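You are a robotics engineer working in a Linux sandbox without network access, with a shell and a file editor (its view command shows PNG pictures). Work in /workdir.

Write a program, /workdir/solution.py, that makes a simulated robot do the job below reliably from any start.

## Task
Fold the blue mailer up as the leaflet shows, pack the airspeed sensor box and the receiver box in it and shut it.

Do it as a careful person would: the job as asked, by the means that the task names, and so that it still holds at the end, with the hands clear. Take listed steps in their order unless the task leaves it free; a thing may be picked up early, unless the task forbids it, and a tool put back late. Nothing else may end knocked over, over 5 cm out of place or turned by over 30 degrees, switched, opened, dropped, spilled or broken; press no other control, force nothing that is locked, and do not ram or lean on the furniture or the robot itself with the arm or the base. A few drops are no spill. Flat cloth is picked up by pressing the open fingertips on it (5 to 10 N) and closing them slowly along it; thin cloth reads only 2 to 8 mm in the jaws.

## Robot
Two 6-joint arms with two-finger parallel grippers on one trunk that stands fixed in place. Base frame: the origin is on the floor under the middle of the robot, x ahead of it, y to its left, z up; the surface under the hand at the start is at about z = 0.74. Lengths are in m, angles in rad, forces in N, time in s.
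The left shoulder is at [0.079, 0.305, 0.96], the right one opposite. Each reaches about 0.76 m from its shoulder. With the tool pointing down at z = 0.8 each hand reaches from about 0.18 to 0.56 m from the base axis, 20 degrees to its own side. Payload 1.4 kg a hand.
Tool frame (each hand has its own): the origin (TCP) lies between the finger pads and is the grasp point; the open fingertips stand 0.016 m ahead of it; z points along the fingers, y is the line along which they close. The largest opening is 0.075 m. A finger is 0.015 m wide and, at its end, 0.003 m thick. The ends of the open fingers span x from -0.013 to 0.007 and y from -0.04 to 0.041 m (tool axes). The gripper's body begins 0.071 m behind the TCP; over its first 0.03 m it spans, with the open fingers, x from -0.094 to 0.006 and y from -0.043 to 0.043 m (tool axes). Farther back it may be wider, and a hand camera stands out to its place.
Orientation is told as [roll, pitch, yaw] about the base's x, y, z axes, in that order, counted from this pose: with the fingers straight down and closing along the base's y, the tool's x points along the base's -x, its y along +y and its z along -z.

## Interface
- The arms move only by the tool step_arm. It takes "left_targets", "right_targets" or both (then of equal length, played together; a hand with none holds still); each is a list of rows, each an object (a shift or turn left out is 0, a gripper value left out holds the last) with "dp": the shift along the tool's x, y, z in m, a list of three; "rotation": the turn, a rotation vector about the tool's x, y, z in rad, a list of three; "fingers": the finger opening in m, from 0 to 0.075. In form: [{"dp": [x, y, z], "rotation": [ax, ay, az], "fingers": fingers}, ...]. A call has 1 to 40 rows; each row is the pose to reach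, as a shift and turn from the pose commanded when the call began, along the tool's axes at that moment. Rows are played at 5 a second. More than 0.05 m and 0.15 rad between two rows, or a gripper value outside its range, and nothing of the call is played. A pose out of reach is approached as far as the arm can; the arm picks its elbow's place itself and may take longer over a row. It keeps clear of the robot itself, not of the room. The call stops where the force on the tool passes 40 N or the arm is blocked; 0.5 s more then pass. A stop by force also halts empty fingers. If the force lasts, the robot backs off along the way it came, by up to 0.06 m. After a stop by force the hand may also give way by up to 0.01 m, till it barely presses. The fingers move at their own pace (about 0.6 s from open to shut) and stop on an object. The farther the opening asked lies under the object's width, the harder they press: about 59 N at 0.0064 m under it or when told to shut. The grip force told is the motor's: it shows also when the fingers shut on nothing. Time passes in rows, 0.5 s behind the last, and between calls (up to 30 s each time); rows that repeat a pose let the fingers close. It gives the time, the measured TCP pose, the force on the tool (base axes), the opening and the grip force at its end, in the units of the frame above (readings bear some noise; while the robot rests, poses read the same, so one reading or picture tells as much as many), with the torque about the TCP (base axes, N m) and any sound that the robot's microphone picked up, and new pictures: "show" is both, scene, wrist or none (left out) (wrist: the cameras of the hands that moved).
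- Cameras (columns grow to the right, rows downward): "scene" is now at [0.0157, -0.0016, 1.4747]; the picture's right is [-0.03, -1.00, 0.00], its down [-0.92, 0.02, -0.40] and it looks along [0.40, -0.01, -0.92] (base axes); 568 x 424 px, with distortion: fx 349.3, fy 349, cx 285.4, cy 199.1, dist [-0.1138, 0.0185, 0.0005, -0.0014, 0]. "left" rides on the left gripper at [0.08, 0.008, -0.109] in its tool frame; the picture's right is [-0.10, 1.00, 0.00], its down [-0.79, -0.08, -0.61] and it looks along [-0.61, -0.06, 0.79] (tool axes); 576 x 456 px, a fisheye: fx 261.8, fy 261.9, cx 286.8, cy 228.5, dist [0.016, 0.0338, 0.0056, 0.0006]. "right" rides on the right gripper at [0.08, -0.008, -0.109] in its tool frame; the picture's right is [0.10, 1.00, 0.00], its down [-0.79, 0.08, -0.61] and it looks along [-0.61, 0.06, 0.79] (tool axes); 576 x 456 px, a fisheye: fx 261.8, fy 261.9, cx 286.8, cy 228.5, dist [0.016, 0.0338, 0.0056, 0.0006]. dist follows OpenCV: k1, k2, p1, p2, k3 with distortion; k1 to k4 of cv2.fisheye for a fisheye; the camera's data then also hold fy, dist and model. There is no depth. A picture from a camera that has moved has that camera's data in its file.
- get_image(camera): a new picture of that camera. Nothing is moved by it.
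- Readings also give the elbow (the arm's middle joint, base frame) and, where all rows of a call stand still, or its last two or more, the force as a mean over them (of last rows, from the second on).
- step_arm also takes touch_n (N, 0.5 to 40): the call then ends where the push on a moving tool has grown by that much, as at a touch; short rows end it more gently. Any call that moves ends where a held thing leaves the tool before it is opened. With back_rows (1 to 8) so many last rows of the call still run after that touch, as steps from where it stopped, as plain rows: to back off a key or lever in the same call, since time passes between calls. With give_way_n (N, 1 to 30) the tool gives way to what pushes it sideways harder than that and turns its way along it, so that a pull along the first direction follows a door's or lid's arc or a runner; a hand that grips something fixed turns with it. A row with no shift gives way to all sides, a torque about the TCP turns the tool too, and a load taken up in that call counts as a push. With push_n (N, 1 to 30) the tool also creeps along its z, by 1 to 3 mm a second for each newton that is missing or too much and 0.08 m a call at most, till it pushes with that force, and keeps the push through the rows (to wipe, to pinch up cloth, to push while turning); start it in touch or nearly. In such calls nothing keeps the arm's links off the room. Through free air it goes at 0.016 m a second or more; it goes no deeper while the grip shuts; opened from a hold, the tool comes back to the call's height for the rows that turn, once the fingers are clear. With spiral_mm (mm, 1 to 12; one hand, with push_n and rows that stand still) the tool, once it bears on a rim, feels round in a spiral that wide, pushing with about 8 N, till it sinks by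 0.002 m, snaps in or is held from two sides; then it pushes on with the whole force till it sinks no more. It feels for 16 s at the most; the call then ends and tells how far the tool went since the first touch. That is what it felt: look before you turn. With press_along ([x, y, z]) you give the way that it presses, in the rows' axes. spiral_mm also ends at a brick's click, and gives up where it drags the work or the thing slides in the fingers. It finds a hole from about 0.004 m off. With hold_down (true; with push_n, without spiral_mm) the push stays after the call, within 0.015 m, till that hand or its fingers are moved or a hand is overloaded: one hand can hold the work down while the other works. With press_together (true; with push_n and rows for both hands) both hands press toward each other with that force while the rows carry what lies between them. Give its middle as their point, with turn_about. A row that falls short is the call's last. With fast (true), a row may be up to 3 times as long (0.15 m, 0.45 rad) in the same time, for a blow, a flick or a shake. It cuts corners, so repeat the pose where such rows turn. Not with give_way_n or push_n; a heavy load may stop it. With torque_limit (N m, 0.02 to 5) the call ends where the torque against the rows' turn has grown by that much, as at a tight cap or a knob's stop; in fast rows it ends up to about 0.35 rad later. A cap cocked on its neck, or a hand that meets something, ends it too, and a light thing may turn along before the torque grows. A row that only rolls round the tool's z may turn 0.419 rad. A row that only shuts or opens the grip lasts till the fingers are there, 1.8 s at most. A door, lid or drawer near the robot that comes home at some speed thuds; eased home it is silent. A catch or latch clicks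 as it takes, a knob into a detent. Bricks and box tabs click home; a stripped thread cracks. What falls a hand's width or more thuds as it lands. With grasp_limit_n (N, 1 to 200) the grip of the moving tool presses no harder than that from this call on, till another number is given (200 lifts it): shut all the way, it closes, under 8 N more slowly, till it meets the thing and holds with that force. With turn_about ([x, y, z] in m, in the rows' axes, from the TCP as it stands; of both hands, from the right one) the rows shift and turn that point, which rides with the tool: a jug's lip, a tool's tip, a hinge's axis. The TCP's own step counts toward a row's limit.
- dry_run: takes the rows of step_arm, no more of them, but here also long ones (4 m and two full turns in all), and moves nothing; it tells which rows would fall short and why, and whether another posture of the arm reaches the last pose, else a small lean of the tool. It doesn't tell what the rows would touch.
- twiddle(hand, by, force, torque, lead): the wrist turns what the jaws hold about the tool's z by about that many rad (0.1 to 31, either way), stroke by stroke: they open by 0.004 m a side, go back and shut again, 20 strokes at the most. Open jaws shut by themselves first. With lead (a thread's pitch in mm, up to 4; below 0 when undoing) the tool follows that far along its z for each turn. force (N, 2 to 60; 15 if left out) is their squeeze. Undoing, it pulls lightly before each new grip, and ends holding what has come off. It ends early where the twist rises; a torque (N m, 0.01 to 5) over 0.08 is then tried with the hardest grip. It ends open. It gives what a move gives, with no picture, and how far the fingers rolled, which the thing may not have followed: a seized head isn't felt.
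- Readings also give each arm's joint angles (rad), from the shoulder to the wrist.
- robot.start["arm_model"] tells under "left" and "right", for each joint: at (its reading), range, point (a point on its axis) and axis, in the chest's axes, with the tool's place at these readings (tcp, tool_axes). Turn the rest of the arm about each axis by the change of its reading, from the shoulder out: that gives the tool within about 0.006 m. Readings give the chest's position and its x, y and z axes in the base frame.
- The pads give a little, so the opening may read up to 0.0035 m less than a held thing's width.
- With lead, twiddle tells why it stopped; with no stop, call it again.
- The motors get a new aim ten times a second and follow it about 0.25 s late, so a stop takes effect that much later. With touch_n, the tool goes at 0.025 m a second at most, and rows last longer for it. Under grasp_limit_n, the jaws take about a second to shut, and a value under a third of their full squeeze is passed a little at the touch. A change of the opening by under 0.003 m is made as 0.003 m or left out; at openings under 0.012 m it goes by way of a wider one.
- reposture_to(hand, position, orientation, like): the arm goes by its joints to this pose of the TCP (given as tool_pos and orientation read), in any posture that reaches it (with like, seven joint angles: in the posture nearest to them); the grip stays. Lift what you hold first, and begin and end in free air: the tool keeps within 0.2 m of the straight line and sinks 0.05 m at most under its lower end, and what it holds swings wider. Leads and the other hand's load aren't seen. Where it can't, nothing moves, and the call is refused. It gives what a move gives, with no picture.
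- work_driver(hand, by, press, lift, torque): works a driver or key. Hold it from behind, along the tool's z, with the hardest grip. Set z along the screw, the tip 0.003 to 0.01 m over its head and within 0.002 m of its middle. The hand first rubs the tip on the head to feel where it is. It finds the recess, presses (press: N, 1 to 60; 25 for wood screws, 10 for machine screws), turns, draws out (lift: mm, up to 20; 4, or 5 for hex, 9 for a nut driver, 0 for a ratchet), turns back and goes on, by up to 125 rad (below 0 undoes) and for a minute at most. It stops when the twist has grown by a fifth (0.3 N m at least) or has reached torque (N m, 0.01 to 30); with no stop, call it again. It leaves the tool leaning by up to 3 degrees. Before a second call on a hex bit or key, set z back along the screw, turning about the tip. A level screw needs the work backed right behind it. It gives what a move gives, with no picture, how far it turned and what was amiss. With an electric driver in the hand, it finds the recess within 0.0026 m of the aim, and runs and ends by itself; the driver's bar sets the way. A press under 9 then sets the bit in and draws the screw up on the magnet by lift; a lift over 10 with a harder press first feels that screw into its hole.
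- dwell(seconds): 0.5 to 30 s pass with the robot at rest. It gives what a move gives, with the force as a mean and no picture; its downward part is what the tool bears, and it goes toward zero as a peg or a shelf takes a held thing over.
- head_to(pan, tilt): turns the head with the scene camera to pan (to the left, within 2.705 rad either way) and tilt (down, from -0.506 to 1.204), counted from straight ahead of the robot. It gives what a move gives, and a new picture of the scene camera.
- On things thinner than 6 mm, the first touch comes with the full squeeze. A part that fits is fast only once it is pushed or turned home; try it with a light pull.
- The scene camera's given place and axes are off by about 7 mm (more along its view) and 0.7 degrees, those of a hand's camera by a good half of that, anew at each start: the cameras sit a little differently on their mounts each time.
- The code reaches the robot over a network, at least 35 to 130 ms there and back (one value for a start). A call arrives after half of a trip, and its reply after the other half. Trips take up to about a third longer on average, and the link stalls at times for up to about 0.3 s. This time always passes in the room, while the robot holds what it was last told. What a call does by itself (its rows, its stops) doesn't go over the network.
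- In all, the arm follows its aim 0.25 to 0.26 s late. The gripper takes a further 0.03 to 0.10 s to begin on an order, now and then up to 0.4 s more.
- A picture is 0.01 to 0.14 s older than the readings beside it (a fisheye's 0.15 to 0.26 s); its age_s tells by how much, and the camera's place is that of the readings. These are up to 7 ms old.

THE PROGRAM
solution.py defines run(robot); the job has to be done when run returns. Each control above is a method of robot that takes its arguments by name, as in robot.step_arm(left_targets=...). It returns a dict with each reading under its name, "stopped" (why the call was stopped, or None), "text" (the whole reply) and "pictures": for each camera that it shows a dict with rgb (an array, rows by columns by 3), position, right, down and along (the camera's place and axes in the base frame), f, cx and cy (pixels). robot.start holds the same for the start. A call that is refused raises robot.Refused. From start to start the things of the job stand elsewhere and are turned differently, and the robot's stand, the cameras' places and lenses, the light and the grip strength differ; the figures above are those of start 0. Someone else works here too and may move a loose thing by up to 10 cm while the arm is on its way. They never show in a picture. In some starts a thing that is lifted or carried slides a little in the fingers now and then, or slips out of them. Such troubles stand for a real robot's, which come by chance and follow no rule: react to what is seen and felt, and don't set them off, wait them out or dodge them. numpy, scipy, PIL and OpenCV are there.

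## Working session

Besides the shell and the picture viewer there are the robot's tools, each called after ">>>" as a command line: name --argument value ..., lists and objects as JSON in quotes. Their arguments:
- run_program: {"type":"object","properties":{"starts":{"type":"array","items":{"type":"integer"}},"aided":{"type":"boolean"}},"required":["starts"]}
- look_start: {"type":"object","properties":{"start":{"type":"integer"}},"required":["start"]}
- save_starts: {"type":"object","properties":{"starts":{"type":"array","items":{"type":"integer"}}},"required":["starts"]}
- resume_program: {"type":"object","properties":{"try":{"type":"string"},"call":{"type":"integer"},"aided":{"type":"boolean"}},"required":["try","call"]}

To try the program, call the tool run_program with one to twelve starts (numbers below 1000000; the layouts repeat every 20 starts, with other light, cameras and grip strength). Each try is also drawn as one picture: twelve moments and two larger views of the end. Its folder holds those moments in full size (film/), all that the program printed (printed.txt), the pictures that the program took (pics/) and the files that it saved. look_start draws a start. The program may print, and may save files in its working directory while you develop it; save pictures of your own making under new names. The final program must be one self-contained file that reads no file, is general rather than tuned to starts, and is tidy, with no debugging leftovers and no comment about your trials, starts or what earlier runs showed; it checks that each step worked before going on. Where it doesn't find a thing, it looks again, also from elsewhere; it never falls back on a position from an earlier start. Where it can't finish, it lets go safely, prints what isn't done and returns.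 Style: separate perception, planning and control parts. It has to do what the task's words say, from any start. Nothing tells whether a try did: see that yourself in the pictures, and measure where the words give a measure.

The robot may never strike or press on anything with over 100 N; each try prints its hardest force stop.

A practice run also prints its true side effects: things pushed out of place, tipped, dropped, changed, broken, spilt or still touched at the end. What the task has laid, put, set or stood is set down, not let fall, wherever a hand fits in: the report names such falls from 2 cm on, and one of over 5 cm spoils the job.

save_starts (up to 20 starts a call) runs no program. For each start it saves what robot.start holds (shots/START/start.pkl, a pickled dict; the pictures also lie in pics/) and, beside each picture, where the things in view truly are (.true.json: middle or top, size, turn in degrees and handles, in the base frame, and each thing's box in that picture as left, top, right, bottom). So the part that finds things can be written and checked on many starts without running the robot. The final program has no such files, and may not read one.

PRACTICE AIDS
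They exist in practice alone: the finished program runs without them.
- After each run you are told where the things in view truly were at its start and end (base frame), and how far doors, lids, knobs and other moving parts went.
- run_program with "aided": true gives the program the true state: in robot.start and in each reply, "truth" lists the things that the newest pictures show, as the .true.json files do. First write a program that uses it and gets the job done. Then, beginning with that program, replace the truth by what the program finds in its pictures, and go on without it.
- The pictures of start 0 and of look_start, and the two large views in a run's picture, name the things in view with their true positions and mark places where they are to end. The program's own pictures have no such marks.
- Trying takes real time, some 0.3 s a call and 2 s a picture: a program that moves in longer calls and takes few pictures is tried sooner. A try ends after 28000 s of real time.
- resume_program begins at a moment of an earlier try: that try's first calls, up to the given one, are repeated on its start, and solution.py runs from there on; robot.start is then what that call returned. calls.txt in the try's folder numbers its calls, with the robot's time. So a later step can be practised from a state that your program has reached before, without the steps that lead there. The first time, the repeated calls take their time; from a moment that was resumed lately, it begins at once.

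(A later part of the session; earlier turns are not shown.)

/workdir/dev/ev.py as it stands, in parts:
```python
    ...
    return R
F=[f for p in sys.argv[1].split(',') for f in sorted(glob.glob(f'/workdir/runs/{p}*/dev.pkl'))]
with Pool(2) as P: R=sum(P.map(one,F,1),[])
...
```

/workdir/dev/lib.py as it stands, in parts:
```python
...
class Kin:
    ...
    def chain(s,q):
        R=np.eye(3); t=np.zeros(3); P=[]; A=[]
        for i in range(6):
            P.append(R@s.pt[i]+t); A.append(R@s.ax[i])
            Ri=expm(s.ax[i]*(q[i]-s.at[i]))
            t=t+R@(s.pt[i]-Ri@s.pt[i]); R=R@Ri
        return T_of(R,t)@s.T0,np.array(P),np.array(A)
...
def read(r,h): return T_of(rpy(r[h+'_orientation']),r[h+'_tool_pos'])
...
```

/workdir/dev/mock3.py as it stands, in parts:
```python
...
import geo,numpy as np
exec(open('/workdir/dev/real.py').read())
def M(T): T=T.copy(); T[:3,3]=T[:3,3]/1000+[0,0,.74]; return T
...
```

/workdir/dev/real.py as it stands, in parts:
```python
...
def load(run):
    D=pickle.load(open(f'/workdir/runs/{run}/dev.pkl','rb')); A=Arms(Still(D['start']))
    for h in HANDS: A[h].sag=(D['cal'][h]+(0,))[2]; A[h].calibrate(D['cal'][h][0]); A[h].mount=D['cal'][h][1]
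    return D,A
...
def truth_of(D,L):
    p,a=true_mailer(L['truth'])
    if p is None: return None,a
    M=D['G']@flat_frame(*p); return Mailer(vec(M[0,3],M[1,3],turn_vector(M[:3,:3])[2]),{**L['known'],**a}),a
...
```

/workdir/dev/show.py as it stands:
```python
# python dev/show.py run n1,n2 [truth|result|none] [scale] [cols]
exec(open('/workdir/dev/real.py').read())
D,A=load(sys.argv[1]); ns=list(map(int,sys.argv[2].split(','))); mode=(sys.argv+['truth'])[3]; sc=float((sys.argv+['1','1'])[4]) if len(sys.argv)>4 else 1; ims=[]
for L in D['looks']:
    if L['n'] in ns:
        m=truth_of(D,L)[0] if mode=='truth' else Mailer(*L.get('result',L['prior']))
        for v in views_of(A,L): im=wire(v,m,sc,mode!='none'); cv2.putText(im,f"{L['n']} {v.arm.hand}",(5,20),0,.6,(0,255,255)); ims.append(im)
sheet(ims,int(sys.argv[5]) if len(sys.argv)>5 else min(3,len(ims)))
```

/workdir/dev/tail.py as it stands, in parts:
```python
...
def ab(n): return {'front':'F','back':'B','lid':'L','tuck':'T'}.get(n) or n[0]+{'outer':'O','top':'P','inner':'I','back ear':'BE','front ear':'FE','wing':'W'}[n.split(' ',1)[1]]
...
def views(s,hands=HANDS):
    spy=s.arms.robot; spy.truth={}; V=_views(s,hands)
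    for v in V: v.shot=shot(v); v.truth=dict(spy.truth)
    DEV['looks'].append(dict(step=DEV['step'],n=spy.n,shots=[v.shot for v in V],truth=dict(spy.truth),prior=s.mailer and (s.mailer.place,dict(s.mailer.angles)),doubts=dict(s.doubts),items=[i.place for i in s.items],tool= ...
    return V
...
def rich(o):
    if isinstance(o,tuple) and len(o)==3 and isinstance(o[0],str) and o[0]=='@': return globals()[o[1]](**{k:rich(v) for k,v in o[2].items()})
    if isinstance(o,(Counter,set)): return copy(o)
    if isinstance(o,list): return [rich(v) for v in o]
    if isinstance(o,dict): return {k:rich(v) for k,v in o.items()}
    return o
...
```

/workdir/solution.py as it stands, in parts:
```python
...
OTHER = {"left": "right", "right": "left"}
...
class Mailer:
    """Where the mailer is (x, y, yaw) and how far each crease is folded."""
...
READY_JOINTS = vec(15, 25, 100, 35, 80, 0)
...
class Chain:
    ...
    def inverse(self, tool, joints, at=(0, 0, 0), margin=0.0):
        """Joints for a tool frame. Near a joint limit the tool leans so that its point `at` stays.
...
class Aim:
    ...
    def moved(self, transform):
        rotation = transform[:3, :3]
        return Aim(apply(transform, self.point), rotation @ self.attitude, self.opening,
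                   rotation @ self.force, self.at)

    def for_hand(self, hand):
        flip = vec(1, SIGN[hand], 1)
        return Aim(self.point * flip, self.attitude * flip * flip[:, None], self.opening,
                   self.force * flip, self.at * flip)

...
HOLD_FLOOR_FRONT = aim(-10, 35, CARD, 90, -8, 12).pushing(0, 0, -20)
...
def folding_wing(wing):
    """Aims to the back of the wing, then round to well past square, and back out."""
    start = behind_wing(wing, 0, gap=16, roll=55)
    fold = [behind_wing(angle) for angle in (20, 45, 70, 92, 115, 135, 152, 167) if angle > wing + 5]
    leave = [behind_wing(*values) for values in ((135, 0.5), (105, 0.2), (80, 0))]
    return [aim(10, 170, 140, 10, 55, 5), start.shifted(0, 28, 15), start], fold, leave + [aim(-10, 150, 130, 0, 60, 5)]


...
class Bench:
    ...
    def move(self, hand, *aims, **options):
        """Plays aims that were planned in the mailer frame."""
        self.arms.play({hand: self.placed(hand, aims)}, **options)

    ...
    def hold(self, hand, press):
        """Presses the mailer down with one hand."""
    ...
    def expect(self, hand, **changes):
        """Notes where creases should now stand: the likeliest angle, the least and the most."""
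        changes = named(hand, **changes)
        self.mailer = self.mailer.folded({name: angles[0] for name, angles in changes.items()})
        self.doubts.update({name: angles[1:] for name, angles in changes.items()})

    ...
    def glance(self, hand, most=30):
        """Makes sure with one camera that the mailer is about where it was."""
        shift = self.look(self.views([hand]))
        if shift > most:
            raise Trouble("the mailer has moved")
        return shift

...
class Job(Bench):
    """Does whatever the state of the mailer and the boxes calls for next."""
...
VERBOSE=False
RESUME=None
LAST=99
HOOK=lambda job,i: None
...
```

>>> run_program --starts '[9,13,16,18]' --aided true

```text
start 9: the program ran to its end; ended at 943 s after 425 calls; force stops 0; side effects: none; picture: runs/090_start9/film.png
truly, at the start (base frame, m): blue mailer middle [0.315, -0.036, 0.741], turned -68.0 degrees; airspeed sensor box middle [0.467, 0.218, 0.749], turned -48.0 degrees; blue mailer inside top [0.319, -0.035, 0.743], turned -68.0 degrees; receiver box middle [0.572, -0.236, 0.749], turned -75.0 degrees; carbon tube middle [0.367, 0.462, 0.759], turned 0.0 degrees; spruce stringer middle [0.367, 0.422, 0.758], turned 0.0 degrees; leading edge strip middle [0.367, 0.375, 0.765], turned 0.0 degrees; battery pack middle [0.357, -0.465, 0.75], turned -86.0 degrees; strip holder middle [0.367, 0.38, 0.75], turned -90.0 degrees; trailing edge strip middle [0.367, 0.312, 0.76], turned 0.0 degrees; clamp bar middle [0.337, -0.615, 0.746], turned -90.0 degrees; autopilot middle [0.462, -0.465, 0.748], turned -180.0 degrees; satellite antenna middle [0.552, -0.465, 0.773], turned -90.0 degrees; peg strip middle [0.337, -0.765, 0.749],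 turned -90.0 degrees; blue mailer right inner wall middle [0.387, -0.217, 0.741], turned to 0.0 degrees (shut 90.0, open 0.0); antenna holder middle [0.552, -0.465, 0.75], turned -90.0 degrees
truly, at the end (base frame, m): blue mailer right wall top middle [0.416, -0.123, 0.805], turned to 80.4 degrees (shut 90.0, open 0.0); blue mailer left wall top middle [0.417, 0.057, 0.805], turned to 80.1 degrees (shut 90.0, open 0.0); blue mailer right outer wall middle [0.416, -0.126, 0.773], turned to 89.6 degrees (shut 90.0, open 0.0); blue mailer left outer wall middle [0.417, 0.061, 0.773], turned to 89.6 degrees (shut 90.0, open 0.0); blue mailer right inner wall middle [0.416, -0.119, 0.775], turned to 98.8 degrees (shut 90.0, open 0.0); blue mailer left inner wall middle [0.417, 0.054, 0.775], turned to 99.1 degrees (shut 90.0, open 0.0); blue mailer lid middle [0.417, -0.033, 0.802], turned to 91.2 degrees (shut 90.0, open 0.0); blue mailer front wall middle [0.36, -0.032, 0.773], turned to 89.2 degrees (shut 90.0, open 0.0); trailing edge strip middle [0.367, 0.312, 0.76], turned 0.0 degrees; leading edge strip middle [0.367, 0.375, 0.765], turned 0.0 degrees; strip holder middle [0.367, 0.38, 0.75], turned -90.0 degrees; battery pack middle [0.357, -0.465, 0.75], turned -86.0 degrees; spruce stringer middle [0.367, 0.422, 0.758], turned 0.0 degrees; autopilot middle [0.462, -0.465, 0.748], turned -180.0 degrees; carbon tube middle [0.367, 0.462, 0.759], turned 0.0 degrees; antenna holder middle [0.552, -0.465, 0.75], turned -90.0 degrees
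truly, parts that move: blue mailer right inner wall turns from 90 (shut) to 0 (open) degrees: 0 at the start, 0 to 105.8 on the way, 98.8 at the end; blue mailer right outer wall turns from 90 (shut) to 0 (open) degrees: -0 at the start, -8.3 to 90.5 on the way, 89.6 at the end; blue mailer right front ear turns from 90 (shut) to 0 (open) degrees: -0 at the start, -13.1 to 164.2 on the way, 89.5 at the end; blue mailer right wall top turns from 90 (shut) to 0 (open) degrees: 0 at the start, -0.1 to 98.9 on the way, 80.4 at the end; blue mailer left back ear turns from 90 (shut) to 0 (open) degrees: 0 at the start, -14.4 to 156.5 on the way, 89.5 at the end; blue mailer left inner wall turns from 90 (shut) to 0 (open) degrees: 0 at the start, 0 to 112 on the way, 99.1 at the end; blue mailer left wall top turns from 90 (shut) to 0 (open) degrees: 0 at the start, 0 to 92.4 on the way, 80.1 at the end; blue mailer left outer wall turns from 90 (shut) to 0 (open) degrees: -0 at the start, -0 to 90.8 on the way, 89.6 at the end
survey @0 (316 -36 22) 
drag_mailer @36 (273 -50 13) 
drag_mailer @42 (270 -38 7) 
set_aside white @48 (270 -38 7) 
pry_wing @61 (270 -38 7) lW=10
fold_back_wall @74 (412 -36 1) lW=1 B=84 L=1 F=33
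fold_front_wall @122 (413 -37 1) B=84 F=84
fold_ears right @150 (413 -36 1) B=75 F=76 rBE=95 rFE=99
fold_ears left @176 (413 -37 1) B=74 F=76 lBE=94 lFE=96
straighten_walls left @202 (413 -37 2) B=84 F=85
fold_side left @220 (412 -36 1) B=87 F=87 lO=90
fold_side right @260 (410 -38 2) rO=90
fold_wing left @298 (410 -38 2) lW=98 L=-2
fold_wing right @317 (407 -33 1) L=3 rW=28
fold_wing right @337 (407 -33 1) L=-2 rW=98
pack white @357 (407 -34 1) 
pack yellow @379 (404 -36 -1) 
fold_tuck @401 (410 -31 -1) L=4 T=39
shut_lid @415 (417 -32 -1) L=87 T=86
DONE 425 t943

start 13: the program ran to its end; ended at 976 s after 435 calls; force stops 0; side effects: none; picture: runs/090_start13/film.png
truly, at the start (base frame, m): blue mailer middle [0.303, -0.125, 0.741], turned -67.0 degrees; airspeed sensor box middle [0.562, 0.166, 0.749], turned -163.0 degrees; blue mailer inside top [0.306, -0.123, 0.743], turned -67.0 degrees; receiver box middle [0.518, -0.35, 0.749], turned 142.0 degrees; leading edge strip middle [0.367, 0.375, 0.765], turned 0.0 degrees; spruce stringer middle [0.367, 0.422, 0.758], turned 0.0 degrees; carbon tube middle [0.367, 0.462, 0.759], turned 0.0 degrees; strip holder middle [0.367, 0.38, 0.75], turned -90.0 degrees; trailing edge strip middle [0.367, 0.312, 0.76], turned 0.0 degrees; blue mailer right outer wall middle [0.352, -0.24, 0.741], turned to -0.0 degrees (shut 90.0, open 0.0); blue mailer right front ear middle [0.268, -0.265, 0.741], turned to -0.0 degrees (shut 90.0, open 0.0); blue mailer right wall top middle [0.365, -0.272, 0.741], turned to 0.0 degrees (shut 90.0, open 0.0); blue mailer right inner wall middle [0.379, -0.304, 0.741], turned to 0.0 degrees (shut 90.0, open 0.0); blue mailer front wall middle [0.222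, -0.159, 0.741], turned to 0.0 degrees (shut 90.0, open 0.0); blue mailer right back ear middle [0.427, -0.197, 0.741], turned to 0.0 degrees (shut 90.0, open 0.0); blue mailer back wall middle [0.384, -0.09, 0.741], turned to -0.0 degrees (shut 90.0, open 0.0)
truly, at the end (base frame, m): blue mailer right wall top middle [0.416, -0.119, 0.805], turned to 80.5 degrees (shut 90.0, open 0.0); blue mailer left wall top middle [0.409, 0.062, 0.805], turned to 79.7 degrees (shut 90.0, open 0.0); blue mailer right outer wall middle [0.416, -0.122, 0.773], turned to 89.6 degrees (shut 90.0, open 0.0); blue mailer left outer wall middle [0.409, 0.065, 0.773], turned to 89.6 degrees (shut 90.0, open 0.0); blue mailer right inner wall middle [0.416, -0.115, 0.775], turned to 98.8 degrees (shut 90.0, open 0.0); blue mailer left inner wall middle [0.409, 0.058, 0.775], turned to 99.6 degrees (shut 90.0, open 0.0); blue mailer lid middle [0.413, -0.028, 0.802], turned to 91.4 degrees (shut 90.0, open 0.0); blue mailer front wall middle [0.356, -0.031, 0.773], turned to 89.3 degrees (shut 90.0, open 0.0); trailing edge strip middle [0.367, 0.312, 0.76], turned 0.0 degrees; leading edge strip middle [0.367, 0.375, 0.765], turned 0.0 degrees; strip holder middle [0.367, 0.38, 0.75], turned -90.0 degrees; battery pack middle [0.357, -0.465, 0.75], turned -86.0 degrees; spruce stringer middle [0.367, 0.422, 0.758], turned 0.0 degrees; autopilot middle [0.462, -0.465, 0.748], turned -180.0 degrees; carbon tube middle [0.367, 0.462, 0.759], turned 0.0 degrees; mailer leaflet middle [0.724, -0.052, 0.873], turned -88.0 degrees
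truly, parts that move: blue mailer right outer wall turns from 90 (shut) to 0 (open) degrees: -0 at the start, -8.6 to 90.5 on the way, 89.6 at the end; blue mailer right front ear turns from 90 (shut) to 0 (open) degrees: -0 at the start, -13.3 to 163.8 on the way, 89.5 at the end; blue mailer right wall top turns from 90 (shut) to 0 (open) degrees: 0 at the start, -0.2 to 98.9 on the way, 80.5 at the end; blue mailer right inner wall turns from 90 (shut) to 0 (open) degrees: 0 at the start, 0 to 106.5 on the way, 98.8 at the end; blue mailer front wall turns from 90 (shut) to 0 (open) degrees: 0 at the start, 0 to 141.3 on the way, 89.3 at the end; blue mailer right back ear turns from 90 (shut) to 0 (open) degrees: 0 at the start, -13.3 to 158.4 on the way, 89.5 at the end; blue mailer back wall turns from 90 (shut) to 0 (open) degrees: -0 at the start, -0 to 91.2 on the way, 91.1 at the end; blue mailer left inner wall turns from 90 (shut) to 0 (open) degrees: 0 at the start, 0 to 109.8 on the way, 99.6 at the end
survey @0 (302 -125 23) 
drag_mailer @36 (277 -60 17) 
drag_mailer @42 (272 -42 9) 
drag_mailer @48 (269 -37 5) 
set_aside white @54 (269 -38 5) 
pry_wing @67 (269 -37 5) lW=9
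fold_back_wall @80 (409 -37 1) lW=0 B=84 L=1 F=33
fold_front_wall @128 (411 -37 2) B=82 F=85
fold_ears right @156 (410 -37 2) B=77 F=76 rBE=95 rFE=98
fold_ears left @182 (411 -37 2) B=75 F=76 lBE=92 lFE=97
straighten_walls left @208 (411 -37 2) B=84 F=85
fold_side left @226 (406 -33 2) B=87 F=89 lO=90
fold_side right @270 (404 -34 3) rO=90
fold_wing left @308 (404 -34 2) lW=95 L=-2
fold_wing right @327 (401 -31 2) L=3 rW=29
fold_wing right @347 (402 -31 1) L=-2 rW=101
pack white @367 (402 -32 2) 
pack yellow @389 (402 -31 2) 
fold_tuck @411 (405 -27 2) L=4 T=36
shut_lid @425 (412 -28 2) L=91 T=85
DONE 435 t976

start 16: the program ran to its end; ended at 1025 s after 497 calls; force stops 0; side effects: none; picture: runs/090_start16/film.png
truly, at the start (base frame, m): blue mailer middle [0.33, 0.063, 0.741], turned -112.0 degrees; airspeed sensor box middle [0.54, 0.311, 0.749], turned 151.0 degrees; blue mailer inside top [0.334, 0.061, 0.743], turned -112.0 degrees; receiver box middle [0.476, -0.178, 0.749], turned 22.0 degrees; clamp bar middle [0.387, -0.465, 0.746], turned -90.0 degrees; blue mailer left front ear middle [0.293, 0.202, 0.741], turned to -0.0 degrees (shut 90.0, open 0.0); blue mailer left wall top middle [0.39, 0.211, 0.741], turned to 0.0 degrees (shut 90.0, open 0.0); peg strip middle [0.387, -0.615, 0.749], turned -90.0 degrees; blue mailer left outer wall middle [0.377, 0.179, 0.741], turned to -0.0 degrees (shut 90.0, open 0.0); blue mailer left inner wall middle [0.403, 0.243, 0.741], turned to 0.0 degrees (shut 90.0, open 0.0); battery pack middle [0.407, -0.315, 0.75], turned -86.0 degrees; blue mailer front wall middle [0.249, 0.096, 0.741], turned to 0.0 degrees (shut 90.0, open 0.0); blue mailer left back ear middle [0.454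, 0.137, 0.741], turned to 0.0 degrees (shut 90.0, open 0.0); autopilot middle [0.512, -0.315, 0.748], turned -180.0 degrees; blue mailer back wall middle [0.412, 0.03, 0.741], turned to -0.0 degrees (shut 90.0, open 0.0); trailing edge strip middle [0.417, 0.462, 0.76], turned 0.0 degrees
truly, at the end (base frame, m): blue mailer middle [0.624, 0.046, 0.741], turned -90.0 degrees; airspeed sensor box middle [0.61, 0.076, 0.752], turned 179.0 degrees; receiver box middle [0.603, 0.017, 0.752], turned 0.0 degrees; blue mailer right lid wing middle [0.63, -0.033, 0.836], turned to 98.1 degrees (shut 90.0, open 0.0); blue mailer tuck flap middle [0.589, 0.046, 0.891], turned to 58.5 degrees (shut 90.0, open 0.0); blue mailer right wall top middle [0.624, -0.045, 0.805], turned to 81.2 degrees (shut 90.0, open 0.0); blue mailer right outer wall middle [0.624, -0.048, 0.773], turned to 89.6 degrees (shut 90.0, open 0.0); blue mailer right inner wall middle [0.624, -0.041, 0.775], turned to 98.1 degrees (shut 90.0, open 0.0); blue mailer lid middle [0.649, 0.045, 0.849], turned to 36.3 degrees (shut 90.0, open 0.0); blue mailer front wall middle [0.568, 0.046, 0.773], turned to 90.1 degrees (shut 90.0, open 0.0); blue mailer back wall middle [0.681, 0.045, 0.773], turned to 89.6 degrees (shut 90.0, open 0.0); blue mailer left lid wing middle [0.631, 0.125, 0.836], turned to 95.2 degrees (shut 90.0, open 0.0); satellite antenna middle [0.602, -0.315, 0.773], turned -90.0 degrees; mailer leaflet middle [0.778, 0.025, 0.873], turned -90.0 degrees; trailing edge strip middle [0.417, 0.462, 0.76], turned 0.0 degrees; blue mailer left inner wall middle [0.625, 0.132, 0.775], turned to 99.9 degrees (shut 90.0, open 0.0)
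truly, parts that move: blue mailer left front ear turns from 90 (shut) to 0 (open) degrees: -0 at the start, -17 to 163.2 on the way, 89.5 at the end; blue mailer left wall top turns from 90 (shut) to 0 (open) degrees: 0 at the start, 0 to 89.1 on the way, 79.3 at the end; blue mailer left outer wall turns from 90 (shut) to 0 (open) degrees: -0 at the start, -0 to 90.9 on the way, 89.7 at the end; blue mailer left inner wall turns from 90 (shut) to 0 (open) degrees: 0 at the start, 0 to 111.1 on the way, 99.9 at the end; blue mailer front wall turns from 90 (shut) to 0 (open) degrees: 0 at the start, 0 to 142.5 on the way, 90.1 at the end; blue mailer left back ear turns from 90 (shut) to 0 (open) degrees: 0 at the start, -10.7 to 155 on the way, 89.5 at the end; blue mailer back wall turns from 90 (shut) to 0 (open) degrees: -0 at the start, -0 to 90.5 on the way, 89.6 at the end; blue mailer right inner wall turns from 90 (shut) to 0 (open) degrees: 0 at the start, 0 to 105.8 on the way, 98.1 at the end
survey @0 (330 64 -22) 
drag_mailer @36 (286 77 -8) 
drag_mailer @42 (269 78 0) 
drag_mailer @48 (270 67 4) 
set_aside yellow @54 (269 67 4) 
pry_wing @67 (270 67 4) lW=11
fold_back_wall @80 (419 64 2) lW=6 B=82 L=1 F=33
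fold_front_wall @128 (420 64 3) B=82 F=85
fold_ears right @156 (420 65 2) B=75 F=78 rBE=96 rFE=99
fold_ears left @182 (420 65 3) B=73 F=76 lBE=93 lFE=98
straighten_walls left @208 (420 64 3) B=84 F=85
fold_side left @226 (417 67 2) B=88 F=87 lO=90
fold_side right @275 (417 67 2) rO=90
fold_wing left @313 (417 66 2) lW=96 L=-2
fold_wing right @332 (417 66 2) L=-2 rW=99
pack white @352 (417 65 2) 
pack yellow @374 (417 66 2) 
fold_tuck @396 (420 64 1) L=1 T=39
shut_lid @410 (498 51 -2) L=36 T=58
shift mailer: the mailer has moved
shift_mailer @420 (519 -2 0) lW=96 L=38 rW=98 T=58
shift mailer: the mailer has moved
shift_mailer @434 (542 48 -1) lW=96 L=36 rW=98 T=58
shift mailer: the mailer has moved
shift_mailer @448 (567 -4 1) lW=95 L=37 rW=98 T=58
shift mailer: the mailer has moved
shift_mailer @462 (590 48 -0) lW=95 L=37 rW=98 T=58
shift mailer: the mailer has moved
shift_mailer @476 (615 -2 1) lW=95 L=37 rW=98 T=58
shift mailer: the mailer has moved
shift_mailer @490 (625 48 -2) 
FAILED 497 Trouble("a place is out of the right arm's reach")

start 18: the program ran to its end; ended at 944 s after 418 calls; force stops 0; side effects: none; picture: runs/090_start18/film.png
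truly, at the start (base frame, m): blue mailer middle [0.402, -0.087, 0.741], turned -63.0 degrees; airspeed sensor box middle [0.616, 0.204, 0.749], turned -25.0 degrees; blue mailer inside top [0.405, -0.085, 0.743], turned -63.0 degrees; receiver box middle [0.595, -0.215, 0.749], turned 33.0 degrees; carbon tube middle [0.467, 0.462, 0.759], turned 0.0 degrees; spruce stringer middle [0.467, 0.422, 0.758], turned 0.0 degrees; blue mailer front wall middle [0.323, -0.126, 0.741], turned to 0.0 degrees (shut 90.0, open 0.0); leading edge strip middle [0.467, 0.375, 0.765], turned 0.0 degrees; blue mailer right front ear middle [0.376, -0.228, 0.741], turned to -0.0 degrees (shut 90.0, open 0.0); strip holder middle [0.467, 0.38, 0.75], turned -90.0 degrees; trailing edge strip middle [0.467, 0.312, 0.76], turned 0.0 degrees; blue mailer left front ear middle [0.273, -0.023, 0.741], turned to -0.0 degrees (shut 90.0, open 0.0); blue mailer right outer wall middle [0.458, -0.199, 0.741], turned to -0.0 degrees (shut 90.0, open 0.0); blue mailer right wall top middle [0.473, -0.23, 0.741], turned to 0.0 degrees (shut 90.0, open 0.0); blue mailer left outer wall middle [0.346, 0.025, 0.741], turned to -0.0 degrees (shut 90.0, open 0.0); blue mailer right inner wall middle [0.489, -0.26, 0.741], turned to 0.0 degrees (shut 90.0, open 0.0)
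truly, at the end (base frame, m): blue mailer left wall top middle [0.412, 0.06, 0.805], turned to 79.6 degrees (shut 90.0, open 0.0); blue mailer right wall top middle [0.417, -0.12, 0.805], turned to 80.5 degrees (shut 90.0, open 0.0); blue mailer left outer wall middle [0.412, 0.063, 0.773], turned to 89.7 degrees (shut 90.0, open 0.0); blue mailer right outer wall middle [0.417, -0.124, 0.773], turned to 89.6 degrees (shut 90.0, open 0.0); blue mailer left inner wall middle [0.412, 0.056, 0.775], turned to 99.6 degrees (shut 90.0, open 0.0); blue mailer right inner wall middle [0.417, -0.117, 0.775], turned to 98.8 degrees (shut 90.0, open 0.0); blue mailer lid middle [0.415, -0.03, 0.802], turned to 91.4 degrees (shut 90.0, open 0.0); blue mailer front wall middle [0.357, -0.032, 0.773], turned to 89.3 degrees (shut 90.0, open 0.0); trailing edge strip middle [0.467, 0.312, 0.76], turned 0.0 degrees; leading edge strip middle [0.467, 0.375, 0.765], turned 0.0 degrees; strip holder middle [0.467, 0.38, 0.75], turned -90.0 degrees; battery pack middle [0.457, -0.465, 0.75], turned -86.0 degrees; autopilot middle [0.562, -0.465, 0.748], turned -180.0 degrees; carbon tube middle [0.467, 0.462, 0.759], turned 0.0 degrees; satellite antenna middle [0.652, -0.465, 0.773], turned -90.0 degrees; antenna holder middle [0.652, -0.465, 0.75], turned -90.0 degrees
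truly, parts that move: blue mailer front wall turns from 90 (shut) to 0 (open) degrees: 0 at the start, 0 to 140.6 on the way, 89.3 at the end; blue mailer right front ear turns from 90 (shut) to 0 (open) degrees: -0 at the start, -11.7 to 162.4 on the way, 89.5 at the end; blue mailer left front ear turns from 90 (shut) to 0 (open) degrees: -0 at the start, -11.7 to 163.6 on the way, 89.5 at the end; blue mailer right outer wall turns from 90 (shut) to 0 (open) degrees: -0 at the start, -7.1 to 90.5 on the way, 89.6 at the end; blue mailer right wall top turns from 90 (shut) to 0 (open) degrees: 0 at the start, -0.2 to 98.9 on the way, 80.5 at the end; blue mailer left outer wall turns from 90 (shut) to 0 (open) degrees: -0 at the start, -0 to 91.1 on the way, 89.7 at the end; blue mailer right inner wall turns from 90 (shut) to 0 (open) degrees: 0 at the start, 0 to 106.5 on the way, 98.8 at the end; blue mailer left inner wall turns from 90 (shut) to 0 (open) degrees: 0 at the start, 0 to 113.1 on the way, 99.6 at the end
survey @0 (400 -87 26) 
drag_mailer @36 (307 -60 18) 
drag_mailer @42 (295 -43 10) 
drag_mailer @48 (292 -36 5) 
pry_wing @54 (292 -36 5) lW=8
fold_back_wall @67 (412 -38 3) lW=0 B=84 L=1 F=33
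fold_front_wall @115 (413 -38 3) B=82 F=83
fold_ears right @143 (413 -38 3) B=75 F=74 rBE=95 rFE=98
fold_ears left @169 (414 -38 3) B=75 F=76 lBE=93 lFE=98
straighten_walls left @195 (414 -38 3) B=84 F=83
fold_side left @213 (412 -37 2) B=87 F=88 lO=90
fold_side right @253 (409 -38 3) rO=90
fold_wing left @291 (409 -39 3) lW=96 L=-2
fold_wing right @310 (406 -35 1) L=1 rW=29
fold_wing right @330 (406 -34 1) L=-2 rW=98
pack white @350 (406 -35 1) 
pack yellow @372 (406 -33 1) 
fold_tuck @394 (407 -32 2) L=4 T=43
shut_lid @408 (415 -30 2) L=91 T=85
DONE 418 t944
```

```bash
cd /workdir; python dev/tr.py 090_start9 298 350 | grep -v "w7[345]" | cut -c1-170; python dev/tr.py 090_start16 396 425 | cut -c1-170;  python dev/tr.py 090_start9 415 425 | cut -c1-170
```

```text
-- fold_wing left
299 t666 r[401 -73 103] m[1 -1 0] w0 | (411 -39 2.0)  
301 t667 r[402 -72 28] m[-1 -1 -1] w0 |   
302 t670 r[402 -72 5] m[-3 -3 -2] f[0 0 -20] w0 |   
304 t674 l[483 90 128] m[1 -0 1] w0 |   
305 t677 l[465 13 129] m[7 3 2] f[3 -1 -0] w0 |   lW=162 L=-7 B=88 T=-1
307 t695 l[395 112 130] m[2 -0 -1] w0 |   B=89 lW=98 L=-2
309 t701 r[402 -72 110] m[-0 -1 -5] w0 |   
310 t702 r[357 -72 115] m[-0 1 -4] F[-0 -0 2] w0 |   
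-- fold_wing right
318 t714 l[354 -5 113] m[0 -2 -1] w0 |   
319 t716 l[399 -4 103] m[1 -3 -0] w0 |   
321 t717 l[399 -4 28] m[0 -1 -1] w0 |   
322 t720 l[399 -4 5] m[-2 -0 -1] f[0 0 -20] w0 |   
324 t724 r[493 -159 128] m[2 -2 -2] w0 |   
325 t727 r[468 -84 129] m[29 -22 8] f[3 1 -0] F[-2 3 0] w0 | (420 -30 9.0)  rW=54 B=91 L=4
327 t745 r[406 -188 130] m[-1 -3 0] w0 | (408 -34 0.7)  rW=28 L=1
329 t751 l[399 -4 110] m[2 0 -2] w0 |   
330 t752 l[354 -4 115] m[0 -0 -1] w0 |   
338 t765 l[351 1 113] m[-0 0 0] w0 |   
339 t767 l[396 1 103] m[1 -1 -0] w0 |   
341 t768 l[397 1 28] m[2 0 -2] w0 |   
342 t771 l[397 1 5] m[-2 2 -1] f[0 0 -20] w0 |   
344 t775 r[465 -159 129] m[1 0 -3] w0 |   
345 t778 r[463 -81 129] m[4 -5 1] f[3 1 -0] w0 |   rW=161 L=-7 B=88
347 t795 r[398 -183 130] m[-1 1 1] w0 |   B=89 rW=98 L=-2
349 t801 l[397 1 110] m[2 1 -1] w0 |   
350 t802 l[352 1 115] m[1 -0 -2] w0 |   
-- fold_tuck
397 t855 l[480 116 216] m[1 -1 1] w40 |   
398 t857 l[480 116 216] m[0 -1 1] w2 g57 |   T=-0
399 t860 l[416 114 173] m[-3 -6 10] f[0 0 -4] w2 g57 | (424 69 -2.5) tilt4 T=69 L=13
401 t873 l[434 115 199] m[-0 -1 1] f[0 0 -1] w2 g57 | (421 64 1.2)  T=48 L=3 F=91
402 t875 l[434 115 199] m[0 -1 2] w40 |   T=39 L=1
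403 t876 l[398 169 225] m[-1 1 -0] w40 |   
404 t880 l[342 229 140] m[1 1 -1] w75 r[353 -101 140] m[-0 -0 -1] w75 |   F=90 B=91
405 t883 l[463 258 142] m[1 1 -1] w75 r[476 -122 142] m[0 -1 0] w75 |   B=90 F=91
408 t886 l[342 229 140] m[0 1 -1] w75 r[353 -101 140] m[-1 -0 0] w75 |   B=91
-- shut_lid
411 t890 l[438 74 215] m[-1 3 3] w59 | (422 63 0.9)  T=46 L=0 F=90
412 t897 l[412 74 66] m[-11 8 -13] f[0 0 -6] F[1 -0 -3] w40 | (492 54 -2.0)  T=77 L=61
413 t898 l[413 74 126] m[-1 2 1] w40 | (498 51 -2.4)  T=58 L=36
414 t901 l[347 227 140] m[-1 -1 -0] w75 r[354 -103 140] m[-1 -0 0] w75 |   
415 t904 l[468 255 142] m[-0 0 -0] w75 r[476 -125 142] m[-1 -1 0] w75 |   F=91
418 t907 l[347 227 140] m[1 1 -0] w75 r[354 -103 140] m[-1 -0 -0] w75 |   
-- shift_mailer
421 t911 r[379 -196 190] m[1 -0 -1] w75 |   
422 t914 l[442 96 99] m[1 3 1] w45 | (517 2 0.6)  T=62 L=38
424 t916 l[443 99 100] m[1 1 0] w65 | (518 -1 0.4)  T=60 L=37
425 t917 l[444 116 141] m[0 2 -0] w65 |   T=58
-- shut_lid
416 t926 r[430 -42 216] m[1 0 -0] w59 |   
417 t932 r[403 -41 66] m[-0 -1 -1] f[0 0 -6] w40 | (417 -33 -0.6)  L=91 T=88
418 t934 r[403 -41 126] m[1 1 -1] w40 |   
419 t936 l[342 134 140] m[-1 1 -3] w75 r[338 -195 140] m[1 1 1] w75 |   
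420 t940 l[465 158 142] m[-0 1 1] w75 r[460 -222 142] m[-0 -2 2] w75 |   
423 t943 l[342 134 140] m[0 0 -1] w75 r[338 -195 140] m[-0 2 -1] w75 |   
```

```bash
cd /workdir; cat > dev/st.py <<'E'
# python dev/st.py 090 : estimate minus truth at every take_stock
exec(open('/workdir/dev/real.py').read()); G={}
for f in [f for p in sys.argv[1].split(',') for f in sorted(glob.glob(f'/workdir/runs/{p}*/dev.pkl'))]:
    D=pickle.load(open(f,'rb'))
    for L in D['looks']:
        if 'result' in L and len(L['shots'])>1:
            T,a=truth_of(D,L); g=G.setdefault(L['step'],{})
            if T is not None: g.setdefault('place',[]).append(L['result'][0]-T.place)
            for k in L['doubts']:
                if T is not None and k in T.angles and len(L['doubts'])<6: g.setdefault(ab(k)+'?'*(k not in a),[]).append(L['result'][1][k]-T[k])
for k,g in G.items(): print(k,np.mean(g.get('place',[0]),0).round(1),np.std(g.get('place',[0]),0).round(1),' '.join(f"{n}{np.round(v).astype(int).tolist()}".replace(', ',',') for n,v in g.items() if n!='place'))
E
python dev/st.py 090
```

```text
survey [0. 0. 0.] [0. 0. 0.] 
drag_mailer [ 1.7 -0.1 -0.1] [0.5 0.7 0.2] 
set_aside white [ 0.9 -0.2 -0.1] [0.2 0.2 0. ] 
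pry_wing [ 1.5 -0.1 -0.1] [0.7 0.7 0.1] lW[1,0,1,1]
fold_back_wall [-0.2  0.2  0. ] [1.  0.5 0.1] B[-1,0,-1,-1] L[1,1,1,1] lW[0,1,0,0] F[1,1,1,1]
fold_front_wall [0.  0.4 0. ] [1.  0.3 0.1] F[-1,-1,0,0] B[0,-1,0,-1]
fold_ears right [-0.5  0.8  0.2] [0.8 0.4 0.1] B[-2,-2,-3,-2] rBE[-2,-1,-2,-2] F[1,0,2,1] rFE[-4,-1,-2,-3]
fold_ears left [-0.4  0.3  0.1] [0.8 0.3 0.1] B[-2,0,-3,-1] lBE[0,-1,0,0] F[1,1,1,1] lFE[1,-2,0,0]
straighten_walls left [0.3 0.2 0.1] [0.9 0.4 0.1] B[-2,-3,-3,-2] F[0,0,1,0]
fold_side left [ 0.4 -0.2 -0.1] [1.  0.4 0.1] lO[0,-1,0,0] F[-1,1,0,1] B[-2,-2,-2,-1]
fold_side right [0.3 0.6 0.1] [1.  0.3 0.1] rO[-1,0,-1,-1]
fold_wing left [ 0.5  0.1 -0. ] [1.  0.3 0.1] lW[-3,-3,-3,-3] L?[0,0,0] L[0]
fold_wing right [0.2 0.4 0.1] [0.9 0.2 0.1] rW[0,-4,-3,0,-3,0,-4] L?[2,0,2,0] L[0,2,0]
pack white [0.2 0.5 0. ] [0.8 0.2 0.1] 
pack yellow [-0.1  0.2 -0. ] [0.9 0.3 0.1] 
fold_tuck [-0.   0.6  0.1] [1.  0.3 0. ] T?[-3,-1] L?[3,2,3] T[3,2] L[3]
shut_lid [0.4 0.2 0.1] [0.8 0.3 0.1] L?[0,-4] T?[-3,-3,-2] L[3,1] T[-3]
set_aside yellow [ 1.1 -1.   0.1] [0. 0. 0.] 
shift_mailer [ 0.9 -0.3  0.1] [0.3 0.2 0.1] L?[1,1,1,1] T[-3,-2,-2,-2,-3] lW[0,0,-1,0,0] rW[1,0,0,0,3] L[1]
```

```bash
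cd /workdir; cat > mk.py <<'E'
# python mk.py [clean] [K=V ...] [extra.py]
import sys,glob
src=''.join(open(f).read() for f in sorted(glob.glob('/workdir/src/p*.py')))
o=dict(VERBOSE='False',RESUME='None',LAST='99',HOOK='lambda job,i: None'); o.update(a.split('=',1) for a in sys.argv[1:] if '=' in a)
if 'clean' not in sys.argv: src+='\n'+'\n'.join(f'{k}={v}' for k,v in o.items())+open('/workdir/dev/tail.py').read()+''.join(open(a).read() for a in sys.argv[1:] if a.endswith('.py'))
open('/workdir/solution.py','w').write(src)
E
cat > tmp/x.py <<'E'
def fold_wing(self, hand):
    self.hold(OTHER[hand], HOLD_FLOOR_FRONT)
    self.glance(hand, most=12)
    near, fold, leave = folding_wing(self.mailer[hand + " wing"])
    for a in near: self.move(hand, a, rest=0); self.views([hand])
    for a in fold: self.move(hand, a, rest=0); self.views([hand])
    self.move(hand, *leave, rest=0)
    self.expect(hand, wing=(98, -5, 125), lid=(-2, -20, 20))
Job.fold_wing=fold_wing
E
python mk.py "RESUME=('090_start9',317)" LAST=1 tmp/x.py; python - <<'E'
exec(open('/workdir/dev/real.py').read()); np.set_printoptions(precision=0)
for r,n,h in (('090_start9',317,'right'),('090_start9',298,'left'),('090_start16',313,'left'),('090_start16',332,'right')):
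    D,A=load(r); m=rich(D['states'][n][1][0])['mailer'] if 0 else None
    s=D['states'][n][1][0]['mailer'][2]; m=Mailer(s['place'],s['angles']); print(r,h,m.place,m[h+' wing'])
    near,fold,leave=folding_wing(m[h+' wing']); q=READY_JOINTS
    for a in near+fold[:5]:
        a=a.for_hand(h).moved(m.pose); q,miss,lean=A[h].chain.inverse(a.tool,q,a.at,margin=6); print('  ',a.point,q,round(lean))
E
```

```text
090_start9 right [410. -38.   2.] 0.0
   [ 426. -208.  140.] [ -7.  49.  72.  79.  36. -23.] 0
   [ 493. -188.  143.] [-5. 55. 60. 68. 34. -3.] 0
   [ 493. -160.  128.] [-2. 53. 66. 59. 34.  3.] 0
   [ 462. -159.  129.] [-4. 50. 79. 53. 24. -1.] 0
   [ 449. -147.  130.] [-2. 44. 90. 41. 25.  7.] 0
   [ 442. -133.  130.] [ -1.  37. 104.  21.  26.  22.] 0
   [ 440. -119.  131.] [  1.  31. 118.  -3.  31.  40.] 0
   [ 446. -106.  132.] [  5.  27. 128. -22.  39.  56.] 0
090_start9 left [410. -38.   2.] 1.2751301926218968
   [414. 132. 140.] [ 3. 35. 97. 45. 34. -1.] 0
   [482. 117. 143.] [ 4. 40. 88. 34. 36. 18.] 0
   [483.  89. 128.] [ 7. 41. 90. 26. 37. 24.] 0
   [454.  86. 129.] [  6.  37. 104.   9.  27.  29.] 0
   [441.  73. 130.] [  8.  34. 112.  -0.  29.  36.] 0
   [435.  58. 130.] [ 11.  30. 121. -15.  34.  47.] 0
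   [435.  45. 131.] [ 14.  27. 129. -31.  42.  60.] 0
   [441.  32. 132.] [ 19.  25. 135. -41.  54.  70.] 0
090_start16 left [417.  67.   2.] 6.768726763416759
   [421. 237. 140.] [-11.  43.  83.  70.  38. -28.] 0
   [484. 223. 143.] [-9. 46. 75. 58. 35. -8.] 0
   [485. 195. 128.] [-6. 45. 81. 49. 35. -1.] 0
   [460. 190. 129.] [-8. 44. 90. 45. 25. -5.] 0
   [448. 178. 130.] [-6. 39. 99. 34. 26.  3.] 0
   [442. 163. 130.] [ -4.  32. 113.  14.  27.  18.] 0
   [441. 150. 131.] [ -2.  26. 126. -10.  32.  37.] 0
   [448. 136. 132.] [  1.  22. 135. -29.  41.  53.] 0
090_start16 right [417.  66.   2.] 0.0
   [ 433. -104.  140.] [ 6. 43. 82. 54. 34.  0.] 0
   [500. -84. 143.] [ 7. 49. 71. 44. 35. 19.] 0
   [499. -56. 128.] [10. 50. 73. 37. 36. 24.] 0
   [469. -55. 129.] [ 9. 45. 90. 19. 27. 29.] 0
   [455. -43. 130.] [11. 41. 99.  9. 28. 36.] 0
   [449. -29. 130.] [ 13.  37. 109.  -7.  33.  47.] 0
   [447. -16. 131.] [ 16.  33. 119. -22.  41.  60.] 0
   [453.  -2. 132.] [ 20.  31. 125. -33.  51.  70.] 0
```

>>> resume_program --try "090_start9" --call 317 --aided true

```text
start 9: the program ran to its end; ended at 751 s after 39 calls; force stops 0; side effects: none; picture: runs/091_start9/film.png
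truly, at the start (base frame, m): blue mailer middle [0.315, -0.036, 0.741], turned -68.0 degrees; airspeed sensor box middle [0.467, 0.218, 0.749], turned -48.0 degrees; blue mailer inside top [0.319, -0.035, 0.743], turned -68.0 degrees; receiver box middle [0.572, -0.236, 0.749], turned -75.0 degrees; carbon tube middle [0.367, 0.462, 0.759], turned 0.0 degrees; spruce stringer middle [0.367, 0.422, 0.758], turned 0.0 degrees; leading edge strip middle [0.367, 0.375, 0.765], turned 0.0 degrees; battery pack middle [0.357, -0.465, 0.75], turned -86.0 degrees; strip holder middle [0.367, 0.38, 0.75], turned -90.0 degrees; trailing edge strip middle [0.367, 0.312, 0.76], turned 0.0 degrees; clamp bar middle [0.337, -0.615, 0.746], turned -90.0 degrees; autopilot middle [0.462, -0.465, 0.748], turned -180.0 degrees; satellite antenna middle [0.552, -0.465, 0.773], turned -90.0 degrees; peg strip middle [0.337, -0.765, 0.749], turned -90.0 degrees; blue mailer right inner wall middle [0.387, -0.217, 0.741], turned to 0.0 degrees (shut 90.0, open 0.0); antenna holder middle [0.552, -0.465, 0.75], turned -90.0 degrees
truly, at the end (base frame, m): blue mailer middle [0.408, -0.034, 0.741], turned -89.0 degrees; airspeed sensor box middle [0.508, 0.233, 0.749], turned 0.0 degrees; blue mailer inside top [0.412, -0.034, 0.743], turned -89.0 degrees; receiver box middle [0.572, -0.236, 0.749], turned -75.0 degrees; blue mailer right lid wing middle [0.453, -0.136, 0.859], turned to 24.8 degrees (shut 90.0, open 0.0); blue mailer left wall top middle [0.406, 0.057, 0.805], turned to 80.1 degrees (shut 90.0, open 0.0); blue mailer left lid wing middle [0.437, 0.046, 0.859], turned to 97.4 degrees (shut 90.0, open 0.0); blue mailer right wall top middle [0.409, -0.124, 0.805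], turned to 80.4 degrees (shut 90.0, open 0.0); blue mailer left outer wall middle [0.406, 0.06, 0.773], turned to 89.6 degrees (shut 90.0, open 0.0); blue mailer left inner wall middle [0.406, 0.053, 0.775], turned to 99.1 degrees (shut 90.0, open 0.0); blue mailer right outer wall middle [0.409, -0.127, 0.773], turned to 89.6 degrees (shut 90.0, open 0.0); blue mailer right inner wall middle [0.409, -0.12, 0.775], turned to 98.9 degrees (shut 90.0, open 0.0); blue mailer front wall middle [0.351, -0.034, 0.773], turned to 89.5 degrees (shut 90.0, open 0.0); blue mailer lid middle [0.461, -0.033, 0.859], turned to 1.0 degrees (shut 90.0, open 0.0); blue mailer tuck flap middle [0.459, -0.033, 0.942], turned to -1.4 degrees (shut 90.0, open 0.0); trailing edge strip middle [0.367, 0.312, 0.76], turned 0.0 degrees
truly, parts that move: blue mailer right inner wall turns from 90 (shut) to 0 (open) degrees: 0 at the start, 0 to 105.8 on the way, 98.9 at the end; blue mailer right outer wall turns from 90 (shut) to 0 (open) degrees: -0 at the start, -8.3 to 90.5 on the way, 89.6 at the end; blue mailer right front ear turns from 90 (shut) to 0 (open) degrees: -0 at the start, -13.1 to 164.2 on the way, 89.5 at the end; blue mailer right wall top turns from 90 (shut) to 0 (open) degrees: 0 at the start, -0.1 to 98.9 on the way, 80.4 at the end; blue mailer left back ear turns from 90 (shut) to 0 (open) degrees: 0 at the start, -14.4 to 156.5 on the way, 89.5 at the end; blue mailer left inner wall turns from 90 (shut) to 0 (open) degrees: 0 at the start, 0 to 112 on the way, 99.1 at the end; blue mailer left wall top turns from 90 (shut) to 0 (open) degrees: 0 at the start, 0 to 92.4 on the way, 80.1 at the end; blue mailer left outer wall turns from 90 (shut) to 0 (open)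 degrees: -0 at the start, -0 to 90.8 on the way, 89.6 at the end
fold_wing right @317 (407 -33 1) L=3 rW=25
```

```bash
cd /workdir; python dev/tr.py 091_start9 322 346 | cut -c1-170; python dev/show.py 091_start9 327,329,331,333,335,337 none 1 3
```

```text
-- fold_wing right
322 t720 l[399 -4 5] m[-3 -1 -1] f[0 0 -20] w0 |   rO=90
324 t722 r[427 -207 140] m[0 -2 -0] w0 |   
326 t724 r[494 -187 143] m[-0 -3 -0] w0 |   
328 t725 r[493 -159 128] m[-1 -1 -1] w0 |   rBE=90
330 t726 r[463 -158 129] m[1 0 1] f[-1 0 0] w0 |   rW=9 B=90
332 t726 r[449 -147 130] m[8 -1 2] f[-1 1 0] F[-3 1 -0] w0 |   rW=20
334 t727 r[442 -132 130] m[14 -5 1] f[-1 1 0] F[-3 2 0] w0 |   rW=39
336 t728 r[441 -119 131] m[21 -12 1] f[-0 2 -0] F[-4 3 0] w0 |   rW=48 L=4
338 t730 r[446 -105 132] m[27 -20 3] f[1 2 -0] F[-4 5 0] w0 |   rW=36
340 t730 r[453 -95 131] m[28 -24 5] f[2 2 -0] F[-3 5 0] w0 | (415 -34 5.0)  rW=45 L=6
342 t731 r[460 -88 130] m[27 -24 6] f[2 1 -0] F[-2 5 -0] w0 | (419 -31 7.5)  rW=52
344 t732 r[469 -84 129] m[27 -22 7] f[3 1 -0] F[-2 4 -0] w0 | (420 -29 8.6)  rW=54 L=4
346 t735 r[406 -188 130] m[-0 -3 -1] w0 | (408 -33 0.6)  rW=25 L=1
```

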